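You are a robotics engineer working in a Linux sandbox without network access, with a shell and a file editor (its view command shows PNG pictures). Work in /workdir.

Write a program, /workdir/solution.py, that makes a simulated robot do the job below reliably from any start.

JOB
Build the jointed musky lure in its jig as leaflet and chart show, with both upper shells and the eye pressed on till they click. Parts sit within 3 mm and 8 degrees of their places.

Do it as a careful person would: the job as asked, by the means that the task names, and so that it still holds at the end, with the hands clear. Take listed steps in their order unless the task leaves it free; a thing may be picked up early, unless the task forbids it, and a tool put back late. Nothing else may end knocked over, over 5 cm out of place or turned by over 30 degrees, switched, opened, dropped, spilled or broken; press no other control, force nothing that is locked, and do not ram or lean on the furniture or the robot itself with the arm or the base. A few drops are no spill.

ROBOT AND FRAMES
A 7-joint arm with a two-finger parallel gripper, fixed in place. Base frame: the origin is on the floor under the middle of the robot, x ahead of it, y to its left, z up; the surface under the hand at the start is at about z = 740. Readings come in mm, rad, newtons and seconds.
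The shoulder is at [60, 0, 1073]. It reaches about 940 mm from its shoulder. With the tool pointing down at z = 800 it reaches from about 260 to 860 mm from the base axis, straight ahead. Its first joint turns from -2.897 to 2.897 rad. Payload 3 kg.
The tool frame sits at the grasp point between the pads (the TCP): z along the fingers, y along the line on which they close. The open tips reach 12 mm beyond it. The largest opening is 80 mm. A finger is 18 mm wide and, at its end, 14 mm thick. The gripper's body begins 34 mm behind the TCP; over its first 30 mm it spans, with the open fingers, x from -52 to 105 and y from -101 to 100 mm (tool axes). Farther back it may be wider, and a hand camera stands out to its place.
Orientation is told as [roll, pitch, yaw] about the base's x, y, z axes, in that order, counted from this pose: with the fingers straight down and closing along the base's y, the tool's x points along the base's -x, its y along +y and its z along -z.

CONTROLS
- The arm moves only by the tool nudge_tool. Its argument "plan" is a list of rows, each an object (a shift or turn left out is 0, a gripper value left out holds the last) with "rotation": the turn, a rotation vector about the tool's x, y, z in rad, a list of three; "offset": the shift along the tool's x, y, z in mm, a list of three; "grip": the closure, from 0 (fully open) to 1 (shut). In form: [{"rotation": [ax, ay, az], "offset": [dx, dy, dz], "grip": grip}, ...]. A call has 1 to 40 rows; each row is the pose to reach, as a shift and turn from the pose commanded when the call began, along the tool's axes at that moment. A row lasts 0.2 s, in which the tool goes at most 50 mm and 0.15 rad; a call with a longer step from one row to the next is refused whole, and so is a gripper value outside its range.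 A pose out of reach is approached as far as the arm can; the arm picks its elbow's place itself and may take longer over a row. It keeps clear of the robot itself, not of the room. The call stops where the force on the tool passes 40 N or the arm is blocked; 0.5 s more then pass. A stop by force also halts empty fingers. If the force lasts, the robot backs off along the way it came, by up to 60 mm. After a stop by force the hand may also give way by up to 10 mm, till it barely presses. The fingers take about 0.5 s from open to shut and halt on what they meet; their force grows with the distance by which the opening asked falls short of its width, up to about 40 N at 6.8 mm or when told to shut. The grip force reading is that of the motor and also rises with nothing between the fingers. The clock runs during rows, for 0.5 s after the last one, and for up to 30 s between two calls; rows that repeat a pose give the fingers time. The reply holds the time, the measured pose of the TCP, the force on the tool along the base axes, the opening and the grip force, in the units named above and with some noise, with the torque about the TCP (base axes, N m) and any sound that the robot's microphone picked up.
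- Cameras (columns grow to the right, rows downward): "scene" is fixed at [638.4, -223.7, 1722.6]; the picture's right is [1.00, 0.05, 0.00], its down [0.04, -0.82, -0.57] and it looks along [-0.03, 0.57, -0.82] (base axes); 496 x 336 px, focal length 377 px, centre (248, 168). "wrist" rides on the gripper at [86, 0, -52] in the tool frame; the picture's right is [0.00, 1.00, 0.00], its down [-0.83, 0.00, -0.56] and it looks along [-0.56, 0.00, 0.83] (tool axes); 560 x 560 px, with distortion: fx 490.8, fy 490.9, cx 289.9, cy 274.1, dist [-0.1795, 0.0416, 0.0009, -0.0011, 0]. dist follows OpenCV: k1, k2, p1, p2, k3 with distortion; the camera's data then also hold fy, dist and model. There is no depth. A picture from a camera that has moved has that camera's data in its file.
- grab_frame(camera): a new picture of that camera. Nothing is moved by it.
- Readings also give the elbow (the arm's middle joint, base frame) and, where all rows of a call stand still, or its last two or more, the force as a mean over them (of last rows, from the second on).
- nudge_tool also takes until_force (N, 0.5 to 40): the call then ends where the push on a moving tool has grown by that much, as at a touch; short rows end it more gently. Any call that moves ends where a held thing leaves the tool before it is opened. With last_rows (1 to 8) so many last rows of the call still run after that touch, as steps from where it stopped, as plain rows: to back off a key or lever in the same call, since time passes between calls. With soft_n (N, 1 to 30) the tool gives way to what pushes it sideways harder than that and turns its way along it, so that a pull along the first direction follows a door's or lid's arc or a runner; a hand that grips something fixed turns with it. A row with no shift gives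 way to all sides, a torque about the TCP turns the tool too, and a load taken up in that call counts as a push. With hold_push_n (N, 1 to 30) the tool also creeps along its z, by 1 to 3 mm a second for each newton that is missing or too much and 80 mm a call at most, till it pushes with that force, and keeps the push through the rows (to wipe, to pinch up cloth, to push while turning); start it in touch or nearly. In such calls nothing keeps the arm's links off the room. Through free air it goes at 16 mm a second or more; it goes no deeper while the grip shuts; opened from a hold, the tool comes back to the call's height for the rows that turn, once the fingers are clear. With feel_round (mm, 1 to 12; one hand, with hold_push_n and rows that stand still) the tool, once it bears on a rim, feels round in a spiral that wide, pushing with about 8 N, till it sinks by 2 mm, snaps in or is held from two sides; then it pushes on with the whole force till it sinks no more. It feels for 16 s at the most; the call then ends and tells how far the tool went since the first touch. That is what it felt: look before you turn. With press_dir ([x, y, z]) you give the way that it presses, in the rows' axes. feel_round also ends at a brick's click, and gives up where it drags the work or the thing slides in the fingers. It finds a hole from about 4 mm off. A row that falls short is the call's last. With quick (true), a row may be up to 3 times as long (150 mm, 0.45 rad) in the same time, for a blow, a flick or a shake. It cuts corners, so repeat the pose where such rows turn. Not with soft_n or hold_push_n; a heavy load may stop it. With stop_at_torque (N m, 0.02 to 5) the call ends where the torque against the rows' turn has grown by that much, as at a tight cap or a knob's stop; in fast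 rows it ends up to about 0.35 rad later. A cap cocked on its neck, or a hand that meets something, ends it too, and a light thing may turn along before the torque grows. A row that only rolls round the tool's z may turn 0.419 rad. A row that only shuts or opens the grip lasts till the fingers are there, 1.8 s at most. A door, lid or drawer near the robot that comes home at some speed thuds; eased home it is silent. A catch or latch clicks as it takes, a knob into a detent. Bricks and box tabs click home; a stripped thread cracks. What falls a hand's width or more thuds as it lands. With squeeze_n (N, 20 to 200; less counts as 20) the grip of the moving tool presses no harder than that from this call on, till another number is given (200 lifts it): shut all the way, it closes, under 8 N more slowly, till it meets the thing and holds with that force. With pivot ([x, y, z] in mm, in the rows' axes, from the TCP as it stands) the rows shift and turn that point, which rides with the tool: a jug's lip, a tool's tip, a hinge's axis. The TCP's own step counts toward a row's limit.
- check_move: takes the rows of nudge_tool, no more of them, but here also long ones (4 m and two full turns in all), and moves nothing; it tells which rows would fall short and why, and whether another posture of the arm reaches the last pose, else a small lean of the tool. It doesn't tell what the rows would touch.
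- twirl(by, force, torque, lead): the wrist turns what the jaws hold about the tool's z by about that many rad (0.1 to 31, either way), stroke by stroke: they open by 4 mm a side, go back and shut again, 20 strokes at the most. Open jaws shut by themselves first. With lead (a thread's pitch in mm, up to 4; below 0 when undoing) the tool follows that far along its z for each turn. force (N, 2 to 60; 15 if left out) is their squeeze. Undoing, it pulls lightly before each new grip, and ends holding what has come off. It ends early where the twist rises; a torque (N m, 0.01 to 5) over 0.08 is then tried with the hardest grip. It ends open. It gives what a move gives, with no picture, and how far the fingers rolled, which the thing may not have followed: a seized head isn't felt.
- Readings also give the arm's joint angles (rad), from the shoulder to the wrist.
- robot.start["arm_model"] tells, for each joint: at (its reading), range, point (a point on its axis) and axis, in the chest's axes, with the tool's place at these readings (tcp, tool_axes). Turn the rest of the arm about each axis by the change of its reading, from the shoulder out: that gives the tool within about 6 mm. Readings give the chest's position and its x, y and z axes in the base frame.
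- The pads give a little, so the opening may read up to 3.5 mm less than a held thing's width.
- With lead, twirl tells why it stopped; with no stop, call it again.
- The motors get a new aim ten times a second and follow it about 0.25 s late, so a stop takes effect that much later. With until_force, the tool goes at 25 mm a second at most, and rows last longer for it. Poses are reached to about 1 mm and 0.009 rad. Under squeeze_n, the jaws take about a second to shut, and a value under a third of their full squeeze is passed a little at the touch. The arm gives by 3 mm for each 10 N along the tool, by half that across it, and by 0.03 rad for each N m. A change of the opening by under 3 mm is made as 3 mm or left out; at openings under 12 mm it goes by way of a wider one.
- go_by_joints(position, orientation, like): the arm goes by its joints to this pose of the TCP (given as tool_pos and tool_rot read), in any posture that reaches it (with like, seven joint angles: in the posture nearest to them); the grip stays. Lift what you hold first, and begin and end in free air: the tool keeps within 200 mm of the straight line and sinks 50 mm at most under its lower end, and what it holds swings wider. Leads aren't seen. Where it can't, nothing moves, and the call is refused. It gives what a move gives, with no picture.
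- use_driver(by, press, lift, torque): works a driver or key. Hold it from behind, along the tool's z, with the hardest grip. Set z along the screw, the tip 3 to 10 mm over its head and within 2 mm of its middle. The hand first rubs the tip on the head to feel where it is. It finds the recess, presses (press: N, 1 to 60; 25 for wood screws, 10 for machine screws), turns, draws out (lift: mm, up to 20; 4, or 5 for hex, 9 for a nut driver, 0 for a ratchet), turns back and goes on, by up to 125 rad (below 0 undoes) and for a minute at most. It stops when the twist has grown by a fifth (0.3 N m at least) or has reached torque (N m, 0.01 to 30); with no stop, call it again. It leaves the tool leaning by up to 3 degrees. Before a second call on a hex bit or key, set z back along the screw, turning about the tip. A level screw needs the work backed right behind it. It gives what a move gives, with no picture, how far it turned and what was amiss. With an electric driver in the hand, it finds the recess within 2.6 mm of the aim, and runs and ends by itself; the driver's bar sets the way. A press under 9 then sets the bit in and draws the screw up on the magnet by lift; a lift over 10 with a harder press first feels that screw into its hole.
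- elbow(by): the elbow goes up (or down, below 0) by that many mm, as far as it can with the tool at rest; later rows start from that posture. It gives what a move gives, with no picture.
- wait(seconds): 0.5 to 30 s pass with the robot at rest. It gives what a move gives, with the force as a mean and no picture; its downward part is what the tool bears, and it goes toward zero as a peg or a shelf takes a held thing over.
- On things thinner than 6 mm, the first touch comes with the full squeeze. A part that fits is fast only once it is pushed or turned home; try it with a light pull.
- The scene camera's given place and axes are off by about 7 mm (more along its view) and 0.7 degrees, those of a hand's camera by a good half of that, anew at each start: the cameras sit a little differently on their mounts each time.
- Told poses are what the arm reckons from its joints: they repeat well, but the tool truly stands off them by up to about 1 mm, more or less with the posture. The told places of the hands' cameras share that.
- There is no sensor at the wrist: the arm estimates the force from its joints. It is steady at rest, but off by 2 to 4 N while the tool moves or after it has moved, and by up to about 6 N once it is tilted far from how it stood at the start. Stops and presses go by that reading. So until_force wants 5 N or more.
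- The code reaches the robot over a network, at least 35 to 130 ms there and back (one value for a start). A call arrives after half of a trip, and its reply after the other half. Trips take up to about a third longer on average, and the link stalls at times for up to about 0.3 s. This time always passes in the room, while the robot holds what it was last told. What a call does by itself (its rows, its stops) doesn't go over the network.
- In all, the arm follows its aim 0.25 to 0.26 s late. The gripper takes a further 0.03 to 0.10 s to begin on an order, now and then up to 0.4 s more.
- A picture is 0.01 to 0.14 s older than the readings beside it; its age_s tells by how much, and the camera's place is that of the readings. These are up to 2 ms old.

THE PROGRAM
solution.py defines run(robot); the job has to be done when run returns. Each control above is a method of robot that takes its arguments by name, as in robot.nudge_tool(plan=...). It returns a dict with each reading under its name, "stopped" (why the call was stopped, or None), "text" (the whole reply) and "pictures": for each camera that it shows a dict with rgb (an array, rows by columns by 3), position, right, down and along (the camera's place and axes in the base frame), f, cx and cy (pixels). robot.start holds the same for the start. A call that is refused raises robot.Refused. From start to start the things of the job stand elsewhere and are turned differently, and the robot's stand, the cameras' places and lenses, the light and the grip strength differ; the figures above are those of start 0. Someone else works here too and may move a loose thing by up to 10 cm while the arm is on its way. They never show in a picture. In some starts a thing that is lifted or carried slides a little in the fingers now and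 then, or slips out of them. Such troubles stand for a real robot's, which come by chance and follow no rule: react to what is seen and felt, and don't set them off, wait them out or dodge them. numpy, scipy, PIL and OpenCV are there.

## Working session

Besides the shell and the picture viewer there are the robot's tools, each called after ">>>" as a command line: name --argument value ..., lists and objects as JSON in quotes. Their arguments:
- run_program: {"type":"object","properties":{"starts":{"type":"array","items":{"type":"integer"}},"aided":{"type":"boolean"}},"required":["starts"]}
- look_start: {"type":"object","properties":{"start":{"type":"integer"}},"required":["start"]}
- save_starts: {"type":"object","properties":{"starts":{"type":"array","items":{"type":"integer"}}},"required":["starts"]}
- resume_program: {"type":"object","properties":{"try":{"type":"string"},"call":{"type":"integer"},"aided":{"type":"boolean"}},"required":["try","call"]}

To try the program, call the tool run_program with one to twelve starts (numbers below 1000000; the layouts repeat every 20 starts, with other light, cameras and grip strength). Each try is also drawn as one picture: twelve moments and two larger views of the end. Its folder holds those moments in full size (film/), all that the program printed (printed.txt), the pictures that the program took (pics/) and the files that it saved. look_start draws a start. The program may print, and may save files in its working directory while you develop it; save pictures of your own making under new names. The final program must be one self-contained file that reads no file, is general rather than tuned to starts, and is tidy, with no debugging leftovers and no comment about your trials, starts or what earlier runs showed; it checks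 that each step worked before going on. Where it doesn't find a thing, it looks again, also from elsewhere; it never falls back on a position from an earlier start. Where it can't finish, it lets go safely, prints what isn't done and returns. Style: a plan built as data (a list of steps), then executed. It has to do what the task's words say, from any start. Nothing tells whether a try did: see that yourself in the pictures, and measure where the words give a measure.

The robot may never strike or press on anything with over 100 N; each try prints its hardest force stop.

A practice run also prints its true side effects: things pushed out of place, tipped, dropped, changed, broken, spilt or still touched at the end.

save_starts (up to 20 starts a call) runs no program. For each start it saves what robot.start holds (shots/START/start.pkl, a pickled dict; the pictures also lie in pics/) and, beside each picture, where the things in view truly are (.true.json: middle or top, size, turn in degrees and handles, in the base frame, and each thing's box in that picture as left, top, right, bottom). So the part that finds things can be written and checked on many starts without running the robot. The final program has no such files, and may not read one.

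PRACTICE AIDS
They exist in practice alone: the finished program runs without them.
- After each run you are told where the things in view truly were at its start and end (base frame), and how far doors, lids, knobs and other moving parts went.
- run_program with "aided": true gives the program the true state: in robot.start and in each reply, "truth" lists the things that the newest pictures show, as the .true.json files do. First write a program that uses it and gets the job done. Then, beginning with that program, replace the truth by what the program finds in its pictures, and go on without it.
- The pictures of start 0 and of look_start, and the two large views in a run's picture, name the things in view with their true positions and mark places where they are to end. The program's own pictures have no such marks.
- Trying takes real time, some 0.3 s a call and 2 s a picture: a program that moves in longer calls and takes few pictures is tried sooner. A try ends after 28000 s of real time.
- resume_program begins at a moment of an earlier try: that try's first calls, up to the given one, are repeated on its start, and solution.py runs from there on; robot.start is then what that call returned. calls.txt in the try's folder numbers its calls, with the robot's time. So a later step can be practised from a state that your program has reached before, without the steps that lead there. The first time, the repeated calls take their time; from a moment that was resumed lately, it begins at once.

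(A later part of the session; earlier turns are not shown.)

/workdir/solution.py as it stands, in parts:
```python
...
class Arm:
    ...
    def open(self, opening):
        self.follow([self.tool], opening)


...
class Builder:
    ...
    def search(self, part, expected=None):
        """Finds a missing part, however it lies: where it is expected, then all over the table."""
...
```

View /workdir/dev/a.png

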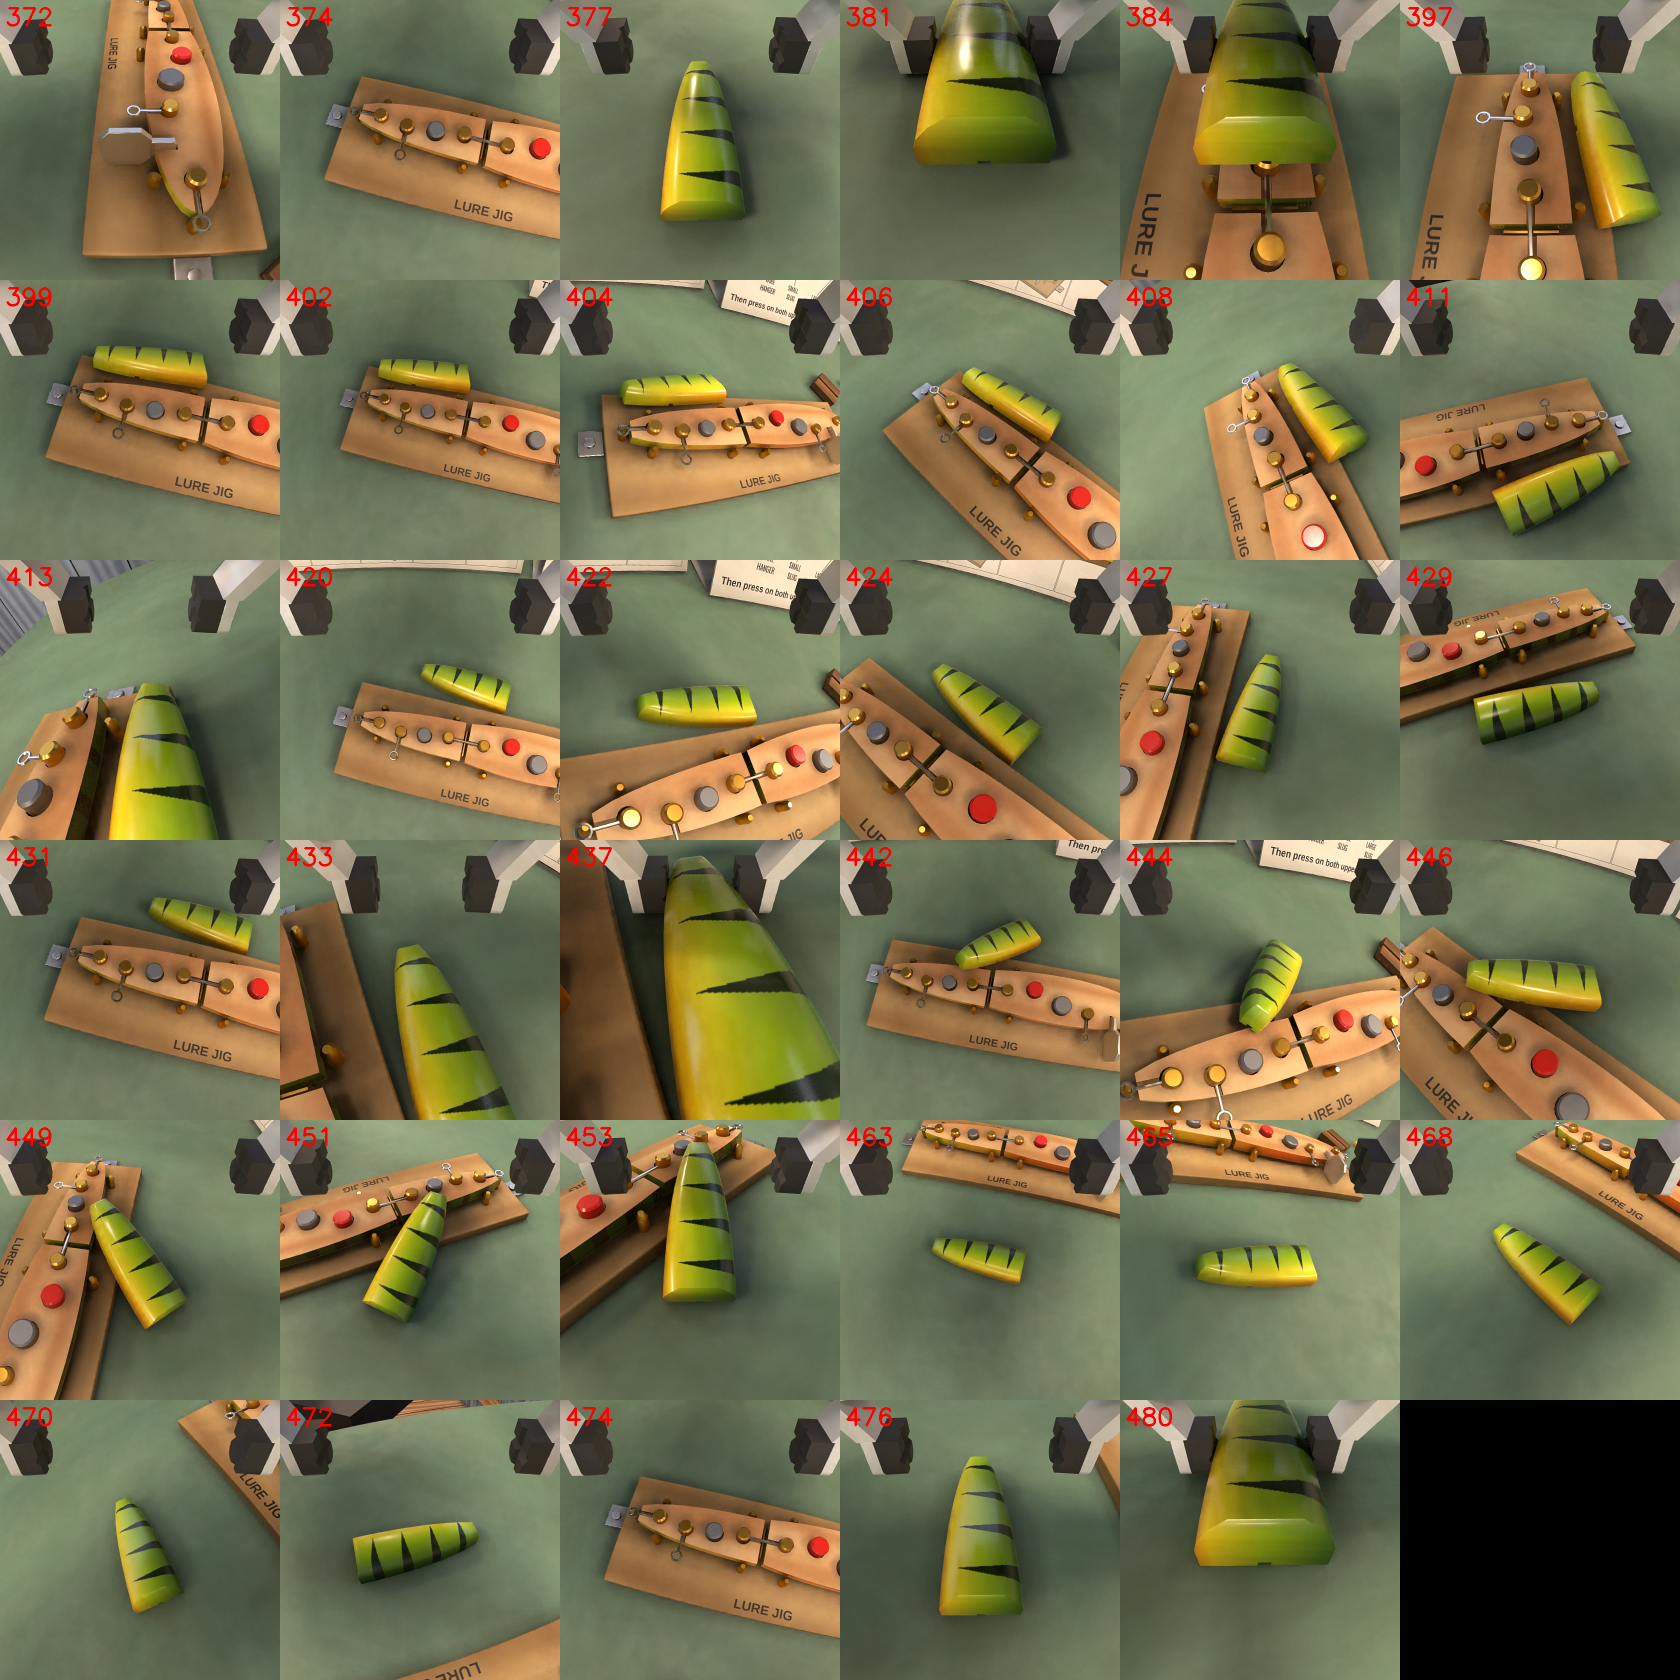

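>>> run_program --starts '[4012,4013,4014,4015,4016,4017,4018,4019,4022,4023,4036,4037]'

```text
start 4012: the program ran to its end; ended at 486 s after 305 calls; force stops 0; side effects: none; picture: runs/046_start4012/film.png
truly, at the start (base frame, mm): lower head shell middle [242.0, 570.0, 749.0], turned 45.0 degrees; lower tail shell middle [381.0, 623.0, 749.0], turned -47.0 degrees; wire hanger middle [308.0, 719.0, 748.0], turned 91.0 degrees; wire hanger middle [380.0, 530.0, 748.0], turned -18.0 degrees; wire hanger middle [344.0, 776.0, 748.0], turned 18.0 degrees; joint link middle [516.0, 609.0, 748.0], turned 154.0 degrees; large ballast slug middle [421.0, 379.0, 748.0], turned 123.0 degrees; small ballast slug middle [830.0, 308.0, 748.0], turned 46.0 degrees; rattle chamber middle [616.0, 472.0, 748.0], turned 118.0 degrees; diving lip middle [754.0, 322.0, 763.0], turned -68.0 degrees; upper head shell middle [805.0, 100.0, 751.0], turned 178.0 degrees; upper tail shell middle [577.0, 228.0, 749.0], turned 131.0 degrees; glass eye middle [744.0, 200.0, 745.0], turned -147.0 degrees
truly, at the end (base frame, mm): lower head shell middle [604.0, 351.0, 761.0], turned -45.0 degrees; lower tail shell middle [497.0, 458.0, 761.0], turned -45.0 degrees; wire hanger middle [462.0, 491.0, 769.0], turned 137.0 degrees; wire hanger middle [599.0, 323.0, 769.0], turned -134.0 degrees; wire hanger middle [662.0, 293.0, 769.0], turned -44.0 degrees; wire hanger middle [477.0, 454.0, 769.0], turned -133.0 degrees; joint link middle [538.0, 418.0, 769.0], turned 135.0 degrees; diving lip middle [613.0, 295.0, 770.0], turned -45.0 degrees; upper head shell middle [604.0, 351.0, 781.0], turned -45.0 degrees; upper tail shell middle [497.0, 458.0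, 779.0], turned -44.0 degrees; glass eye middle [640.0, 315.0, 793.0], turned -129.0 degrees; slotted block middle [750.0, 320.0, 747.0], turned -68.0 degrees; lure chart middle [922.0, 448.0, 873.0], turned -45.0 degrees; leaflet middle [600.0, 805.0, 873.0], turned -52.0 degrees
Trying again: the lower tail shell is not where it was.
Trying again: the wire hanger has slid in the fingers.
The lure is built.

start 4013: the program ran to its end; ended at 458 s after 277 calls; force stops 0; side effects: none; picture: runs/046_start4013/film.png
truly, at the start (base frame, mm): lower head shell middle [392.0, 248.0, 749.0], turned -168.0 degrees; lower tail shell middle [344.0, 684.0, 749.0], turned 140.0 degrees; wire hanger middle [394.0, 568.0, 748.0], turned 100.0 degrees; wire hanger middle [561.0, 528.0, 748.0], turned 2.0 degrees; joint link middle [561.0, 599.0, 748.0], turned 135.0 degrees; large ballast slug middle [694.0, 215.0, 748.0], turned 74.0 degrees; small ballast slug middle [842.0, 60.0, 748.0], turned 30.0 degrees; rattle chamber middle [570.0, 267.0, 748.0], turned 127.0 degrees; diving lip middle [745.0, 427.0, 763.0], turned -8.0 degrees; upper head shell middle [661.0, 58.0, 751.0], turned 141.0 degrees; upper tail shell middle [750.0, 129.0, 749.0], turned 43.0 degrees; glass eye middle [582.0, 209.0, 745.0], turned -134.0 degrees
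truly, at the end (base frame, mm): lower head shell middle [604.0, 351.0, 761.0], turned -45.0 degrees; lower tail shell middle [496.0, 458.0, 761.0], turned -46.0 degrees; wire hanger middle [476.0, 454.0, 769.0], turned -134.0 degrees; wire hanger middle [462.0, 492.0, 769.0], turned 135.0 degrees; wire hanger middle [662.0, 293.0, 769.0], turned -45.0 degrees; wire hanger middle [598.0, 323.0, 769.0], turned -134.0 degrees; joint link middle [537.0, 418.0, 769.0], turned 135.0 degrees; diving lip middle [612.0, 295.0, 770.0], turned -45.0 degrees; upper head shell middle [604.0, 351.0, 781.0], turned -45.0 degrees; upper tail shell middle [496.0, 458.0, 779.0], turned -45.0 degrees; glass eye middle [640.0, 314.0, 793.0], turned -122.0 degrees; slotted block middle [744.0, 422.0, 747.0], turned -7.0 degrees; leaflet middle [596.0, 781.0, 873.0], turned -43.0 degrees; lure chart middle [970.0, 446.0, 873.0], turned -37.0 degrees
Trying again: the lower tail shell is not where it was.
The lure is built.

start 4014: the program ran to its end; ended at 456 s after 270 calls; force stops 0; side effects: none; picture: runs/046_start4014/film.png
truly, at the start (base frame, mm): lower head shell middle [268.0, 620.0, 749.0], turned -44.0 degrees; lower tail shell middle [331.0, 807.0, 749.0], turned -90.0 degrees; wire hanger middle [260.0, 453.0, 748.0], turned -72.0 degrees; joint link middle [365.0, 311.0, 748.0], turned 29.0 degrees; large ballast slug middle [444.0, 255.0, 748.0], turned -152.0 degrees; small ballast slug middle [710.0, 229.0, 748.0], turned 81.0 degrees; rattle chamber middle [661.0, 165.0, 748.0], turned -142.0 degrees; diving lip middle [658.0, 441.0, 763.0], turned -29.0 degrees; upper head shell middle [507.0, 148.0, 751.0], turned 162.0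 degrees; upper tail shell middle [843.0, 147.0, 749.0], turned -81.0 degrees; glass eye middle [671.0, 27.0, 745.0], turned 138.0 degrees; slotted block middle [655.0, 436.0, 747.0], turned -29.0 degrees
truly, at the end (base frame, mm): lower head shell middle [568.0, 387.0, 761.0], turned -45.0 degrees; lower tail shell middle [461.0, 494.0, 761.0], turned -44.0 degrees; wire hanger middle [563.0, 360.0, 769.0], turned -135.0 degrees; wire hanger middle [627.0, 329.0, 769.0], turned -45.0 degrees; wire hanger middle [425.0, 527.0, 769.0], turned 136.0 degrees; wire hanger middle [441.0, 490.0, 769.0], turned -134.0 degrees; joint link middle [501.0, 453.0, 769.0], turned -46.0 degrees; diving lip middle [577.0, 331.0, 770.0], turned -45.0 degrees; upper head shell middle [568.0, 387.0, 781.0], turned -44.0 degrees; upper tail shell middle [461.0, 494.0, 779.0], turned -45.0 degrees; glass eye middle [605.0, 351.0, 793.0], turned 169.0 degrees; slotted block middle [655.0, 436.0, 747.0], turned -29.0 degrees; lure chart middle [902.0, 491.0, 873.0], turned -41.0 degrees; leaflet middle [583.0, 837.0, 873.0], turned -52.0 degrees
The lure is built.

start 4015: the program ran to its end; ended at 396 s after 263 calls; force stops 1, the hardest at 43 N; side effects: none; picture: runs/046_start4015/film.png
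truly, at the start (base frame, mm): lower head shell middle [353.0, 372.0, 749.0], turned -23.0 degrees; lower tail shell middle [249.0, 699.0, 749.0], turned 30.0 degrees; wire hanger middle [618.0, 481.0, 748.0], turned -83.0 degrees; wire hanger middle [328.0, 618.0, 748.0], turned 171.0 degrees; wire hanger middle [224.0, 519.0, 748.0], turned -67.0 degrees; joint link middle [489.0, 649.0, 748.0], turned 47.0 degrees; large ballast slug middle [512.0, 233.0, 748.0], turned 75.0 degrees; small ballast slug middle [710.0, 352.0, 748.0], turned -139.0 degrees; rattle chamber middle [486.0, 313.0, 748.0], turned 126.0 degrees; diving lip middle [679.0, 442.0, 763.0], turned -71.0 degrees; upper head shell middle [592.0, 118.0, 751.0], turned -135.0 degrees; upper tail shell middle [776.0, 183.0, 749.0], turned 35.0 degrees; glass eye middle [713.0, 248.0, 745.0], turned -175.0 degrees
truly, at the end (base frame, mm): lower head shell middle [568.0, 388.0, 761.0], turned -45.0 degrees; lower tail shell middle [461.0, 494.0, 761.0], turned -44.0 degrees; wire hanger middle [563.0, 360.0, 769.0], turned -132.0 degrees; wire hanger middle [441.0, 490.0, 769.0], turned -133.0 degrees; wire hanger middle [426.0, 527.0, 769.0], turned 136.0 degrees; wire hanger middle [627.0, 330.0, 769.0], turned -44.0 degrees; joint link middle [502.0, 454.0, 769.0], turned -45.0 degrees; diving lip middle [577.0, 332.0, 770.0], turned -45.0 degrees; upper head shell middle [568.0, 388.0, 781.0], turned -45.0 degrees; upper tail shell middle [461.0, 494.0, 779.0], turned -45.0 degrees; glass eye middle [605.0, 351.0, 793.0], turned -176.0 degrees; slotted block middle [674.0, 440.0, 747.0], turned -71.0 degrees; leaflet middle [618.0, 825.0, 873.0], turned -34.0 degrees; lure chart middle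 [938.0, 459.0, 873.0], turned -56.0 degrees
The lure is built.

start 4016: the program ran to its end; ended at 459 s after 287 calls; force stops 0; side effects: none; picture: runs/046_start4016/film.png
truly, at the start (base frame, mm): lower head shell middle [243.0, 474.0, 749.0], turned -19.0 degrees; lower tail shell middle [244.0, 745.0, 749.0], turned -126.0 degrees; joint link middle [586.0, 477.0, 748.0], turned 144.0 degrees; large ballast slug middle [638.0, 498.0, 748.0], turned 116.0 degrees; small ballast slug middle [930.0, 153.0, 748.0], turned -10.0 degrees; rattle chamber middle [724.0, 223.0, 748.0], turned -6.0 degrees; diving lip middle [682.0, 430.0, 763.0], turned -63.0 degrees; upper head shell middle [629.0, 132.0, 751.0], turned 179.0 degrees; upper tail shell middle [826.0, 184.0, 749.0], turned 12.0 degrees; glass eye middle [752.0, -13.0, 745.0], turned 160.0 degrees
truly, at the end (base frame, mm): lower head shell middle [603.0, 352.0, 761.0], turned -45.0 degrees; lower tail shell middle [496.0, 458.0, 761.0], turned -45.0 degrees; wire hanger middle [597.0, 324.0, 769.0], turned -135.0 degrees; wire hanger middle [661.0, 294.0, 769.0], turned -45.0 degrees; wire hanger middle [476.0, 453.0, 769.0], turned -136.0 degrees; wire hanger middle [461.0, 491.0, 769.0], turned 136.0 degrees; joint link middle [537.0, 418.0, 769.0], turned 135.0 degrees; diving lip middle [612.0, 296.0, 770.0], turned -45.0 degrees; upper head shell middle [603.0, 352.0, 781.0], turned -45.0 degrees; upper tail shell middle [496.0, 458.0, 779.0], turned -45.0 degrees; glass eye middle [640.0, 316.0, 793.0], turned -171.0 degrees; slotted block middle [678.0, 427.0, 747.0], turned -63.0 degrees; leaflet middle [626.0, 802.0, 873.0], turned -48.0 degrees
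The lure is built.

start 4017: the program ran to its end; ended at 470 s after 273 calls; force stops 0; side effects: none; picture: runs/046_start4017/film.png
truly, at the start (base frame, mm): lower head shell middle [315.0, 569.0, 749.0], turned -45.0 degrees; lower tail shell middle [454.0, 613.0, 749.0], turned -74.0 degrees; joint link middle [312.0, 339.0, 748.0], turned 92.0 degrees; large ballast slug middle [421.0, 316.0, 748.0], turned -122.0 degrees; small ballast slug middle [522.0, 276.0, 748.0], turned -4.0 degrees; rattle chamber middle [606.0, 526.0, 748.0], turned 123.0 degrees; diving lip middle [749.0, 359.0, 763.0], turned -26.0 degrees; upper head shell middle [754.0, -32.0, 751.0], turned 131.0 degrees; upper tail shell middle [936.0, 124.0, 749.0], turned 118.0 degrees; glass eye middle [464.0, 231.0, 745.0], turned 143.0 degrees; slotted block middle [747.0, 354.0, 747.0], turned -26.0 degrees
truly, at the end (base frame, mm): lower head shell middle [603.0, 352.0, 761.0], turned -45.0 degrees; lower tail shell middle [497.0, 458.0, 761.0], turned -44.0 degrees; wire hanger middle [663.0, 294.0, 769.0], turned -44.0 degrees; wire hanger middle [477.0, 453.0, 769.0], turned -135.0 degrees; wire hanger middle [462.0, 491.0, 769.0], turned 136.0 degrees; wire hanger middle [599.0, 325.0, 769.0], turned -136.0 degrees; joint link middle [538.0, 418.0, 769.0], turned -46.0 degrees; diving lip middle [612.0, 296.0, 770.0], turned -46.0 degrees; upper head shell middle [603.0, 352.0, 781.0], turned -44.0 degrees; upper tail shell middle [497.0, 458.0, 779.0], turned -45.0 degrees; glass eye middle [641.0, 316.0, 793.0], turned 145.0 degrees; slotted block middle [747.0, 354.0, 747.0], turned -26.0 degrees; leaflet middle [654.0, 757.0, 873.0],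 turned -37.0 degrees; lure chart middle [963.0, 372.0, 873.0], turned -49.0 degrees
Trying again: there was no room to take the upper tail shell.
The lure is built.

start 4018: the program ran to its end; ended at 407 s after 266 calls; force stops 1, the hardest at 40 N; side effects: none; picture: runs/046_start4018/film.png
truly, at the start (base frame, mm): lower head shell middle [112.0, 501.0, 749.0], turned -105.0 degrees; lower tail shell middle [314.0, 692.0, 749.0], turned 121.0 degrees; wire hanger middle [257.0, 806.0, 748.0], turned -48.0 degrees; wire hanger middle [218.0, 746.0, 748.0], turned 36.0 degrees; wire hanger middle [450.0, 664.0, 748.0], turned -43.0 degrees; joint link middle [394.0, 391.0, 748.0], turned -123.0 degrees; large ballast slug middle [490.0, 322.0, 748.0], turned 60.0 degrees; small ballast slug middle [557.0, 291.0, 748.0], turned 44.0 degrees; rattle chamber middle [592.0, 500.0, 748.0], turned -67.0 degrees; diving lip middle [661.0, 457.0, 763.0], turned -54.0 degrees; upper head shell middle [694.0, 209.0, 751.0], turned -43.0 degrees; upper tail shell middle [737.0, 317.0, 749.0], turned -86.0 degrees; glass eye middle [611.0, 117.0, 745.0], turned -160.0 degrees
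truly, at the end (base frame, mm): lower head shell middle [533.0, 422.0, 761.0], turned -45.0 degrees; lower tail shell middle [426.0, 529.0, 761.0], turned -45.0 degrees; wire hanger middle [527.0, 395.0, 769.0], turned -133.0 degrees; wire hanger middle [590.0, 363.0, 769.0], turned -45.0 degrees; wire hanger middle [391.0, 562.0, 769.0], turned 136.0 degrees; wire hanger middle [407.0, 524.0, 769.0], turned -132.0 degrees; joint link middle [467.0, 489.0, 769.0], turned 135.0 degrees; diving lip middle [542.0, 366.0, 770.0], turned -45.0 degrees; upper head shell middle [533.0, 422.0, 781.0], turned -45.0 degrees; upper tail shell middle [426.0, 529.0, 779.0], turned -44.0 degrees; glass eye middle [569.0, 386.0, 793.0], turned -146.0 degrees; slotted block middle [657.0, 454.0, 747.0], turned -54.0 degrees; leaflet middle [503.0, 872.0, 873.0], turned -44.0 degrees
Trying again: the wire hanger has slid in the fingers.
The lure is built.

start 4019: the program ran to its end; ended at 567 s after 325 calls; force stops 2, the hardest at 45 N; side effects: none; picture: runs/046_start4019/film.png
truly, at the start (base frame, mm): lower head shell middle [197.0, 537.0, 749.0], turned 47.0 degrees; lower tail shell middle [362.0, 721.0, 749.0], turned 43.0 degrees; wire hanger middle [119.0, 815.0, 748.0], turned -97.0 degrees; wire hanger middle [286.0, 808.0, 748.0], turned 5.0 degrees; wire hanger middle [199.0, 689.0, 748.0], turned 153.0 degrees; joint link middle [380.0, 426.0, 748.0], turned -111.0 degrees; large ballast slug middle [837.0, 109.0, 748.0], turned 12.0 degrees; small ballast slug middle [735.0, 271.0, 748.0], turned 11.0 degrees; rattle chamber middle [501.0, 661.0, 748.0], turned -3.0 degrees; diving lip middle [650.0, 453.0, 763.0], turned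 -53.0 degrees; upper head shell middle [576.0, 177.0, 751.0], turned 145.0 degrees; upper tail shell middle [776.0, 359.0, 749.0], turned 128.0 degrees; glass eye middle [710.0, 411.0, 745.0], turned 134.0 degrees; slotted block middle [646.0, 449.0, 747.0], turned -53.0 degrees
truly, at the end (base frame, mm): lower head shell middle [532.0, 423.0, 761.0], turned -45.0 degrees; lower tail shell middle [426.0, 529.0, 761.0], turned -45.0 degrees; wire hanger middle [527.0, 395.0, 769.0], turned -132.0 degrees; wire hanger middle [591.0, 366.0, 769.0], turned -44.0 degrees; wire hanger middle [391.0, 562.0, 769.0], turned 136.0 degrees; wire hanger middle [406.0, 524.0, 769.0], turned -133.0 degrees; joint link middle [467.0, 489.0, 769.0], turned 133.0 degrees; diving lip middle [541.0, 367.0, 770.0], turned -45.0 degrees; upper head shell middle [532.0, 423.0, 781.0], turned -44.0 degrees; upper tail shell middle [426.0, 529.0, 779.0], turned -44.0 degrees; glass eye middle [570.0, 387.0, 793.0], turned -124.0 degrees; slotted block middle [646.0, 450.0, 747.0], turned -52.0 degrees; leaflet middle [550.0, 866.0, 873.0], turned -41.0 degrees; lure chart middle [901.0, 519.0, 873.0], turned -30.0 degrees
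Trying again: the part has slipped from the fingers.
The lure is built.

start 4022: the program ran to its end; ended at 661 s after 386 calls; force stops 0; side effects: none; picture: runs/046_start4022/film.png
truly, at the start (base frame, mm): lower head shell middle [219.0, 577.0, 749.0], turned 30.0 degrees; lower tail shell middle [364.0, 820.0, 749.0], turned 119.0 degrees; wire hanger middle [441.0, 395.0, 748.0], turned 9.0 degrees; wire hanger middle [221.0, 692.0, 748.0], turned -108.0 degrees; joint link middle [734.0, 451.0, 748.0], turned -30.0 degrees; large ballast slug middle [640.0, 271.0, 748.0], turned 42.0 degrees; small ballast slug middle [469.0, 326.0, 748.0], turned 15.0 degrees; diving lip middle [691.0, 512.0, 763.0], turned -61.0 degrees; upper head shell middle [727.0, 195.0, 751.0], turned -124.0 degrees; upper tail shell middle [519.0, 235.0, 749.0], turned 68.0 degrees; glass eye middle [737.0, 88.0, 745.0], turned 68.0 degrees
truly, at the end (base frame, mm): lower head shell middle [533.0, 423.0, 761.0], turned -45.0 degrees; lower tail shell middle [426.0, 529.0, 761.0], turned -44.0 degrees; wire hanger middle [528.0, 395.0, 769.0], turned -134.0 degrees; wire hanger middle [405.0, 525.0, 769.0], turned -136.0 degrees; wire hanger middle [390.0, 562.0, 769.0], turned 135.0 degrees; wire hanger middle [591.0, 365.0, 769.0], turned -45.0 degrees; joint link middle [467.0, 489.0, 769.0], turned -45.0 degrees; diving lip middle [542.0, 367.0, 770.0], turned -45.0 degrees; upper head shell middle [533.0, 423.0, 781.0], turned -45.0 degrees; upper tail shell middle [426.0, 529.0, 779.0], turned -44.0 degrees; glass eye middle [569.0, 386.0, 793.0], turned 97.0 degrees; slotted block middle [687.0, 509.0, 747.0], turned -61.0 degrees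; lure chart middle [886.0, 536.0, 873.0], turned -48.0 degrees
Trying again: the lower tail shell is not where it was.
Trying again: the part has slipped from the fingers.
Trying again: the fingers met something.
Trying again: the fingers met something.
The lure is built.

start 4023: the program ran to its end; ended at 572 s after 357 calls; force stops 0; side effects: none; picture: runs/046_start4023/film.png
truly, at the start (base frame, mm): lower head shell middle [306.0, 426.0, 749.0], turned -15.0 degrees; lower tail shell middle [230.0, 650.0, 749.0], turned -150.0 degrees; wire hanger middle [333.0, 623.0, 748.0], turned -42.0 degrees; wire hanger middle [584.0, 507.0, 748.0], turned 41.0 degrees; joint link middle [299.0, 794.0, 748.0], turned -116.0 degrees; large ballast slug middle [424.0, 288.0, 748.0], turned -20.0 degrees; small ballast slug middle [607.0, 137.0, 748.0], turned 3.0 degrees; rattle chamber middle [629.0, 460.0, 748.0], turned -27.0 degrees; diving lip middle [719.0, 433.0, 763.0], turned -17.0 degrees; upper head shell middle [829.0, 259.0, 751.0], turned -56.0 degrees; upper tail shell middle [725.0, 176.0, 749.0], turned -56.0 degrees; glass eye middle [504.0, 306.0, 745.0], turned 158.0 degrees
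truly, at the end (base frame, mm): lower head shell middle [568.0, 387.0, 761.0], turned -45.0 degrees; lower tail shell middle [461.0, 494.0, 761.0], turned -45.0 degrees; wire hanger middle [427.0, 527.0, 769.0], turned 136.0 degrees; wire hanger middle [442.0, 489.0, 769.0], turned -136.0 degrees; wire hanger middle [627.0, 329.0, 769.0], turned -45.0 degrees; wire hanger middle [563.0, 359.0, 769.0], turned -134.0 degrees; joint link middle [503.0, 454.0, 769.0], turned 135.0 degrees; diving lip middle [577.0, 331.0, 770.0], turned -45.0 degrees; upper head shell middle [568.0, 387.0, 781.0], turned -45.0 degrees; upper tail shell middle [461.0, 494.0, 779.0], turned -45.0 degrees; glass eye middle [605.0, 350.0, 793.0], turned -157.0 degrees; slotted block middle [717.0, 429.0, 747.0], turned -17.0 degrees; lure chart middle [912.0, 492.0, 873.0], turned -51.0 degrees; leaflet middle [575.0, 832.0, 873.0], turned -46.0 degrees
Trying again: the rattle chamber is not in the fingers.
Trying again: the upper head shell is not where it was.
The lure is built.

start 4036: the program ran to its end; ended at 509 s after 311 calls; force stops 0; side effects: none; picture: runs/046_start4036/film.png
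truly, at the start (base frame, mm): lower head shell middle [243.0, 474.0, 749.0], turned -19.0 degrees; lower tail shell middle [244.0, 745.0, 749.0], turned -126.0 degrees; wire hanger middle [635.0, 572.0, 748.0], turned -148.0 degrees; wire hanger middle [494.0, 557.0, 748.0], turned -105.0 degrees; wire hanger middle [544.0, 532.0, 748.0], turned -115.0 degrees; joint link middle [586.0, 477.0, 748.0], turned 144.0 degrees; large ballast slug middle [638.0, 498.0, 748.0], turned 116.0 degrees; small ballast slug middle [930.0, 153.0, 748.0], turned -10.0 degrees; rattle chamber middle [724.0, 223.0, 748.0], turned -6.0 degrees; diving lip middle [682.0, 430.0, 763.0], turned -63.0 degrees; upper head shell middle [629.0, 132.0, 751.0], turned 179.0 degrees; upper tail shell middle [826.0, 184.0, 749.0], turned 12.0 degrees; glass eye middle [752.0, -13.0, 745.0], turned 159.0 degrees
truly, at the end (base frame, mm): lower head shell middle [604.0, 352.0, 761.0], turned -45.0 degrees; lower tail shell middle [497.0, 458.0, 761.0], turned -45.0 degrees; wire hanger middle [599.0, 325.0, 769.0], turned -137.0 degrees; wire hanger middle [661.0, 293.0, 769.0], turned -47.0 degrees; wire hanger middle [477.0, 454.0, 769.0], turned -134.0 degrees; wire hanger middle [462.0, 492.0, 769.0], turned 136.0 degrees; joint link middle [537.0, 418.0, 769.0], turned 135.0 degrees; diving lip middle [613.0, 296.0, 770.0], turned -44.0 degrees; upper head shell middle [604.0, 352.0, 781.0], turned -45.0 degrees; upper tail shell middle [497.0, 459.0, 779.0], turned -45.0 degrees; glass eye middle [641.0, 315.0, 793.0], turned -171.0 degrees; slotted block middle [678.0, 427.0, 747.0], turned -63.0 degrees; leaflet middle [626.0, 802.0, 873.0], turned -48.0 degrees
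Trying again: the wire hanger is not in the fingers.
The lure is built.

start 4037: the program ran to its end; ended at 502 s after 307 calls; force stops 0; side effects: none; picture: runs/046_start4037/film.png
truly, at the start (base frame, mm): lower head shell middle [315.0, 569.0, 749.0], turned -45.0 degrees; lower tail shell middle [454.0, 613.0, 749.0], turned -74.0 degrees; wire hanger middle [541.0, 649.0, 748.0], turned -12.0 degrees; wire hanger middle [268.0, 786.0, 748.0], turned 134.0 degrees; wire hanger middle [206.0, 469.0, 748.0], turned -59.0 degrees; wire hanger middle [389.0, 711.0, 748.0], turned 116.0 degrees; joint link middle [312.0, 339.0, 748.0], turned 92.0 degrees; large ballast slug middle [421.0, 316.0, 748.0], turned -122.0 degrees; small ballast slug middle [522.0, 276.0, 748.0], turned -4.0 degrees; rattle chamber middle [606.0, 526.0, 748.0], turned 123.0 degrees; diving lip middle [749.0, 359.0, 763.0], turned -26.0 degrees; upper head shell middle [754.0, -32.0, 751.0], turned 131.0 degrees; upper tail shell middle [936.0, 124.0, 749.0], turned 118.0 degrees; glass eye middle [464.0, 231.0, 745.0], turned 143.0 degrees
truly, at the end (base frame, mm): lower head shell middle [603.0, 352.0, 761.0], turned -45.0 degrees; lower tail shell middle [497.0, 459.0, 761.0], turned -45.0 degrees; wire hanger middle [661.0, 294.0, 769.0], turned -44.0 degrees; wire hanger middle [476.0, 454.0, 769.0], turned -135.0 degrees; wire hanger middle [462.0, 491.0, 769.0], turned 136.0 degrees; wire hanger middle [598.0, 324.0, 769.0], turned -133.0 degrees; joint link middle [537.0, 418.0, 769.0], turned -46.0 degrees; diving lip middle [612.0, 295.0, 770.0], turned -44.0 degrees; upper head shell middle [603.0, 352.0, 781.0], turned -45.0 degrees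; upper tail shell middle [497.0, 459.0, 779.0], turned -45.0 degrees; glass eye middle [639.0, 315.0, 793.0], turned 143.0 degrees; slotted block middle [747.0, 354.0, 747.0], turned -26.0 degrees; leaflet middle [654.0, 757.0, 873.0], turned -37.0 degrees; lure chart middle [963.0, 372.0, 873.0], turned -49.0 degrees
Trying again: there was no room to take the upper tail shell.
Trying again: the part has slipped from the fingers.
Trying again: the part has slipped from the fingers.
The lure is built.
```

```bash
cd /workdir; python3 dev/inside.py dev/in046a.png 046_start4012 046_start4013 046_start4014 046_start4015 >/dev/null; python3 dev/inside.py dev/in046b.png 046_start4016 046_start4017 046_start4018 046_start4019 >/dev/null; python3 dev/inside.py dev/in046c.png 046_start4022 046_start4023 046_start4036 046_start4037 >/dev/null; cmp solution.py dev/final_045.py && echo same; cat runs/04[56]_*/printed.txt | sort | uniq -c | sort -rn
```

```text
same
     24 The lure is built.
     19 Trying again: the part has slipped from the fingers.
      6 Trying again: the lower tail shell is not where it was.
      5 Trying again: the wire hanger has slid in the fingers.
      4 Trying again: the fingers met something.
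      2 Trying again: there was no room to take the upper tail shell.
      2 Trying again: the wire hanger is not in the fingers.
      1 Trying again: the wire hanger is not where it was.
      1 Trying again: the upper tail shell is not in the fingers.
      1 Trying again: the upper tail shell does not sit in its place.
      1 Trying again: the upper head shell is not where it was.
      1 Trying again: the small slug has slid in the fingers.
      1 Trying again: the rattle chamber is not in the fingers.
      1 Trying again: the lower head shell has slid in the fingers.
      1 Trying again: the diving lip has slid in the fingers.
```

View /workdir/dev/in046a.png

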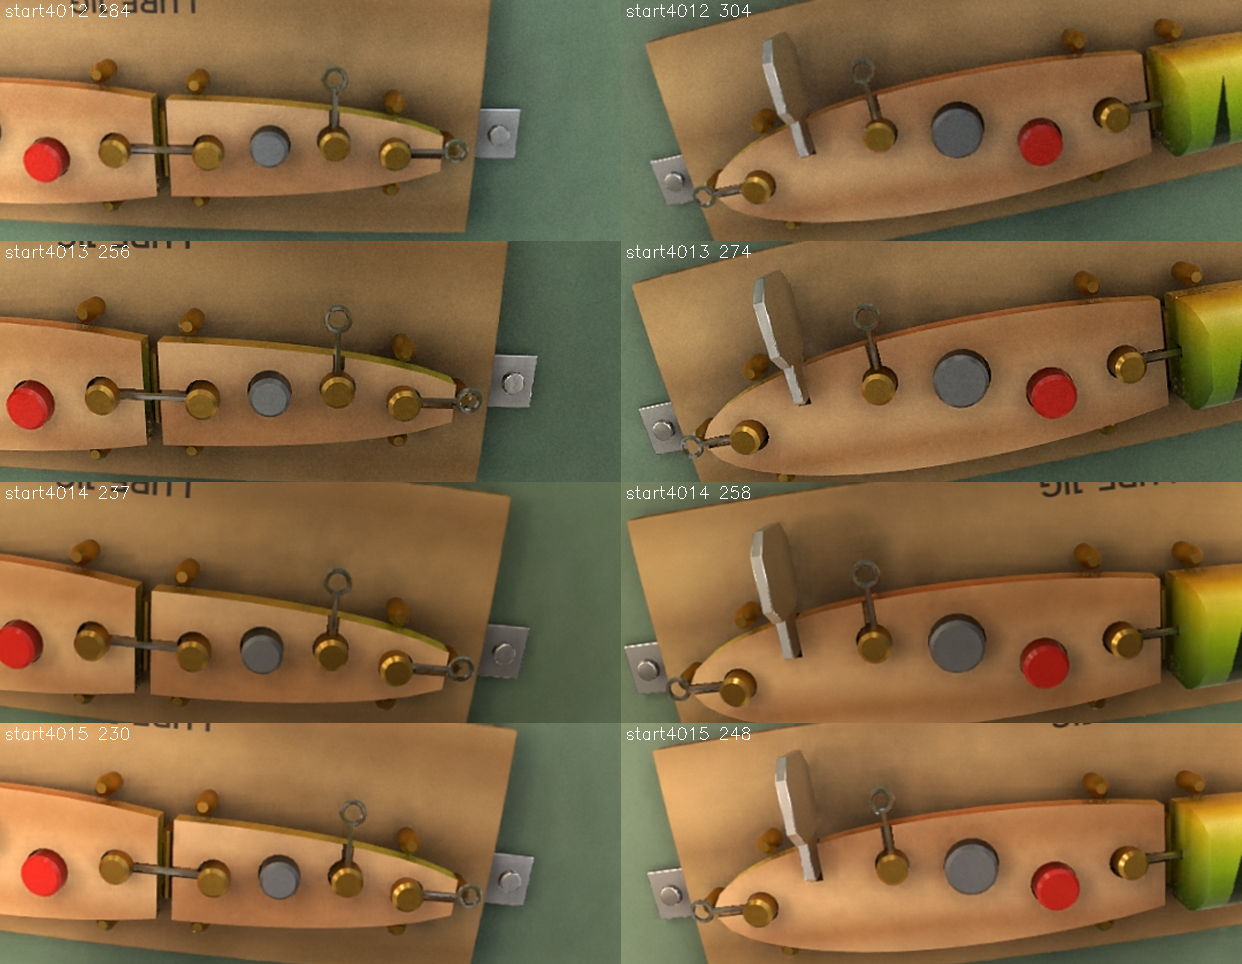

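View /workdir/dev/in046b.png

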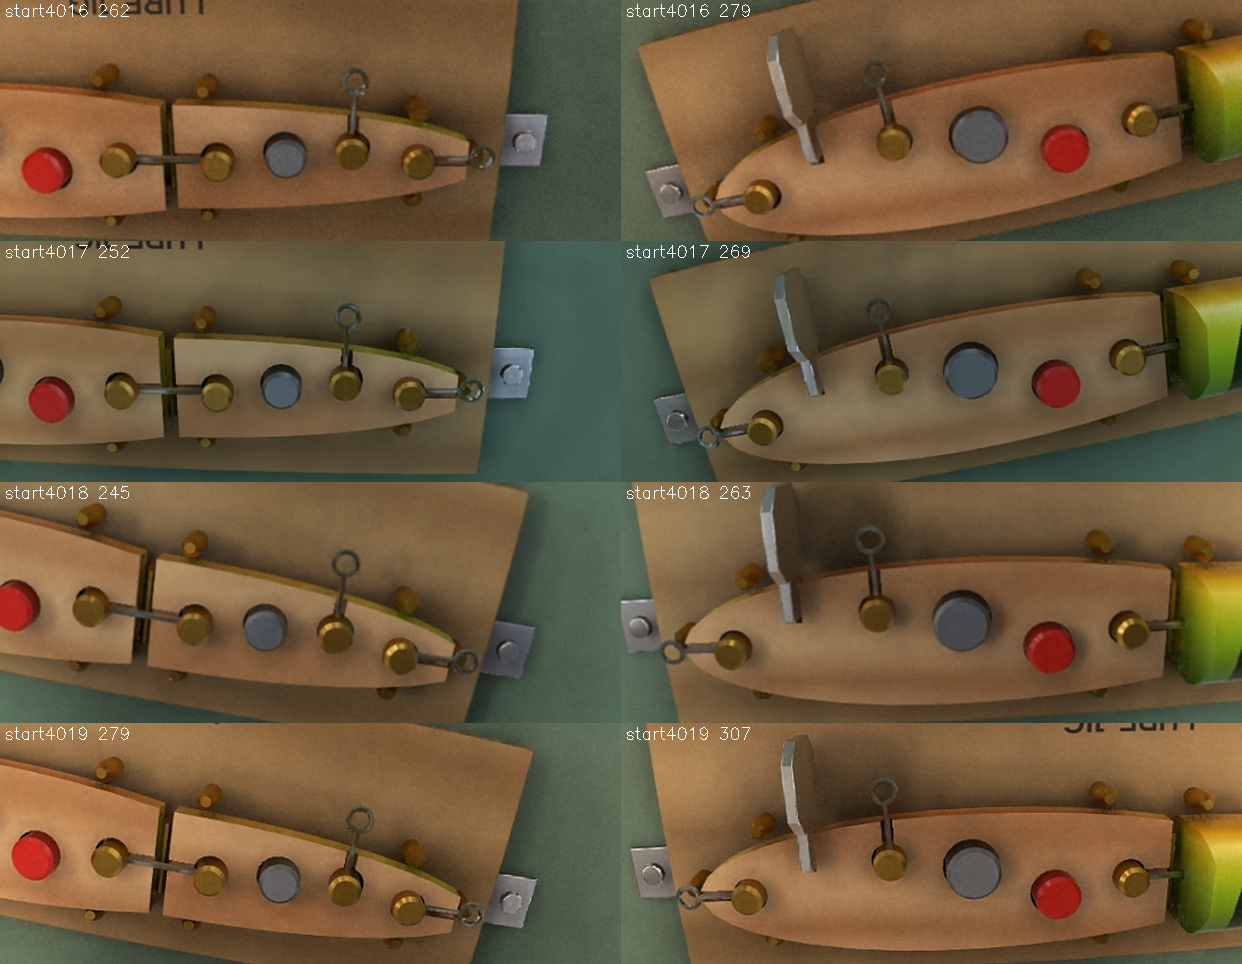

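View /workdir/dev/in046c.png

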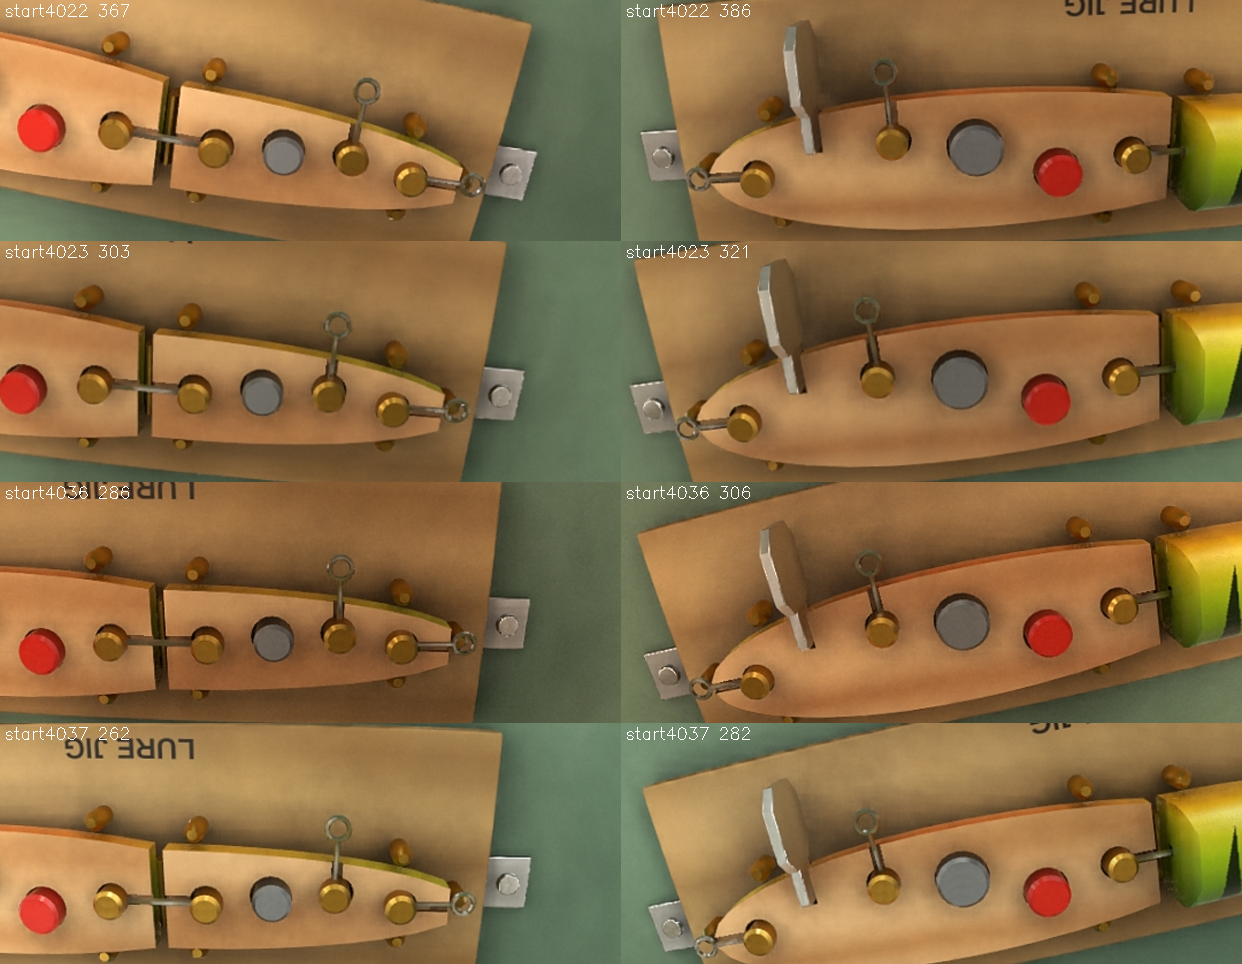

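```bash
cd /workdir && python3 - <<'E'
import ast,re,collections
s=open('solution.py').read(); t=ast.parse(s)
names=collections.Counter(re.findall(r'[A-Za-z_]\w*',s))
defs=[n.name for n in ast.walk(t) if isinstance(n,(ast.FunctionDef,ast.ClassDef))]
defs+=[x.id for n in t.body if isinstance(n,ast.Assign) for tg in n.targets for x in ast.walk(tg) if isinstance(x,ast.Name)]
defs+=[(a.asname or a.name) for n in t.body if isinstance(n,(ast.Import,ast.ImportFrom)) for a in n.names]
print('used once:',[d for d in defs if names[d]<2])
print('longest line',max(map(len,s.split('\n'))))
print([l.strip() for l in s.split('\n') if re.search(r'truth|pickle|\bopen\(\s*[\'"f]|imread|imwrite|np\.load|sleep|trial|start \d|earlier run|TODO',l)])
print([l.strip() for l in s.split('\n') if 'print(' in l])
E
sed -n 1,135p solution.py
```

```text
used once: ['__add__']
longest line 133
[]
['corners = np.vstack([self.footprint(v) for v in views])', '(left, top), (right, bottom) = np.sort(self.cells(self.footprint(view)), 0)[[0, -1]].astype(int)', 'def footprint(view):', "print(f'Trying again: {trouble}.')", "print(f'The hand is not yet clear: {reason}.')", 'print(f"Stopped: {reason}. Not done: {\', \'.join(step.part for step in todo)}.")', "print('The lure is built.' if builder.clicked() else 'Not done: a part has popped loose.')"]
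"""Builds the jointed musky lure in its jig.

The hand camera surveys the table and is calibrated on the jig. Every part is
then found by fitting its outline to the pictures, picked, checked in the hand,
set in under force control and checked in its place. Lengths are in mm, angles
in rad; a pose is a 4 x 4 matrix, and a part's origin lies in its underside.
"""
from dataclasses import dataclass, field, replace
from functools import cache, lru_cache
from itertools import combinations, permutations, product
from operator import itemgetter

import cv2
import numpy as np
from scipy.optimize import least_squares
from scipy.spatial import ConvexHull, cKDTree
from scipy.spatial.transform import Rotation

TABLE = 740.0
SHOULDER = np.array([60.0, 0.0, 1073.0])
PI = np.pi
ALL_ROUND = np.radians(np.arange(0, 360, 15))
inv = np.linalg.inv
norm = np.linalg.norm


# ---------------------------------------------------------------- poses

def pose(position=(0, 0, 0), turn=(0, 0, 0)):
    T = np.eye(4)
    T[:3, :3] = Rotation.from_rotvec(turn).as_matrix()
    T[:3, 3] = position
    return T


def level(x=0.0, y=0.0, z=0.0, yaw=0.0):
    return pose((x, y, z), (0, 0, yaw))


def apply(T, points):
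    return np.asarray(points, float) @ T[:3, :3].T + T[:3, 3]


def raised(T, height):
    return level(z=height) @ T


def yaw_of(T):
    return np.arctan2(T[1, 0], T[0, 0])


def tilt_of(T):
    return np.arccos(np.clip(T[..., 2, 2], -1, 1))


def wrap(angle, around=0.0):
    return (angle - around + PI) % (2 * PI) + around - PI


def apart(A, B):
    """The level distance between two poses."""
    return norm(A[:2, 3] - B[:2, 3])


def joining(A, B):
    """The level pose midway between two, with its x pointing from the first to the second."""
    return level(*(A + B)[:3, 3] / 2, np.arctan2(*(B - A)[1::-1, 3]))


def bearing(point):
    return np.arctan2(point[1] - SHOULDER[1], point[0] - SHOULDER[0])


def polar(azimuth, radius, z):
    return np.array([SHOULDER[0] + radius * np.cos(azimuth), SHOULDER[1] + radius * np.sin(azimuth), z])


# ---------------------------------------------------------------- shapes

@dataclass
class Shape:
    """Convex bodies, whose silhouettes show as edges, and lines that show from above or from below.

    A polished plate also has the outlines of its faces at +x and -x; when it lies, only the upper one shows.
    """
    bodies: list
    lines: list = field(default_factory=list)
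    below: list = field(default_factory=list)
    faces: list = field(default_factory=list)

    def __add__(self, other):
        return Shape(self.bodies + other.bodies, self.lines + other.lines, self.below + other.below)

    def at(self, T):
        return Shape(*([apply(T, points) for points in group] for group in vars(self).values()))

    def two_sided(self):
        """The same from below as from above, for a part that is 16 high."""
        return Shape(self.bodies, self.lines, [line * [1, 1, -1] + [0, 0, 16] for line in self.lines])

    @property
    def middle(self):
        points = np.vstack(self.bodies)
        return (points.min(0) + points.max(0)) / 2


def circle(radius, z, x=0.0, y=0.0, corners=24):
    a = np.linspace(0, 2 * PI, corners + 1)
    return np.c_[x + radius * np.cos(a), y + radius * np.sin(a), np.full(len(a), z)]


def rectangle(x0, x1, y0, y1, z):
    return np.array([[x0, y0, z], [x1, y0, z], [x1, y1, z], [x0, y1, z], [x0, y0, z]], float)


def box(x0, x1, y0, y1, z0, z1):
    return np.vstack([rectangle(x0, x1, y0, y1, z0), rectangle(x0, x1, y0, y1, z1)])


def turned(profile):
    """A round body from (radius, height) pairs."""
    return np.vstack([circle(r, z) for r, z in profile])


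def cylinder(radius, sunk=0.0):
    """A chamfered dowel, 16 high, of which the lowest `sunk` mm are hidden."""
    foot = [(radius, sunk)] if sunk else [(radius - 1.3, 0), (radius, 1.3)]
    top = [(radius, 14.4), (radius - 1.3, 16)]
    return Shape([turned(foot + top)], [circle(*ring) for ring in top])


def wire(x0, x1):
    return Shape([], [np.array([[x0, y, 8.0], [x1, y, 8.0]]) for y in (-0.9, 0.9)])
```

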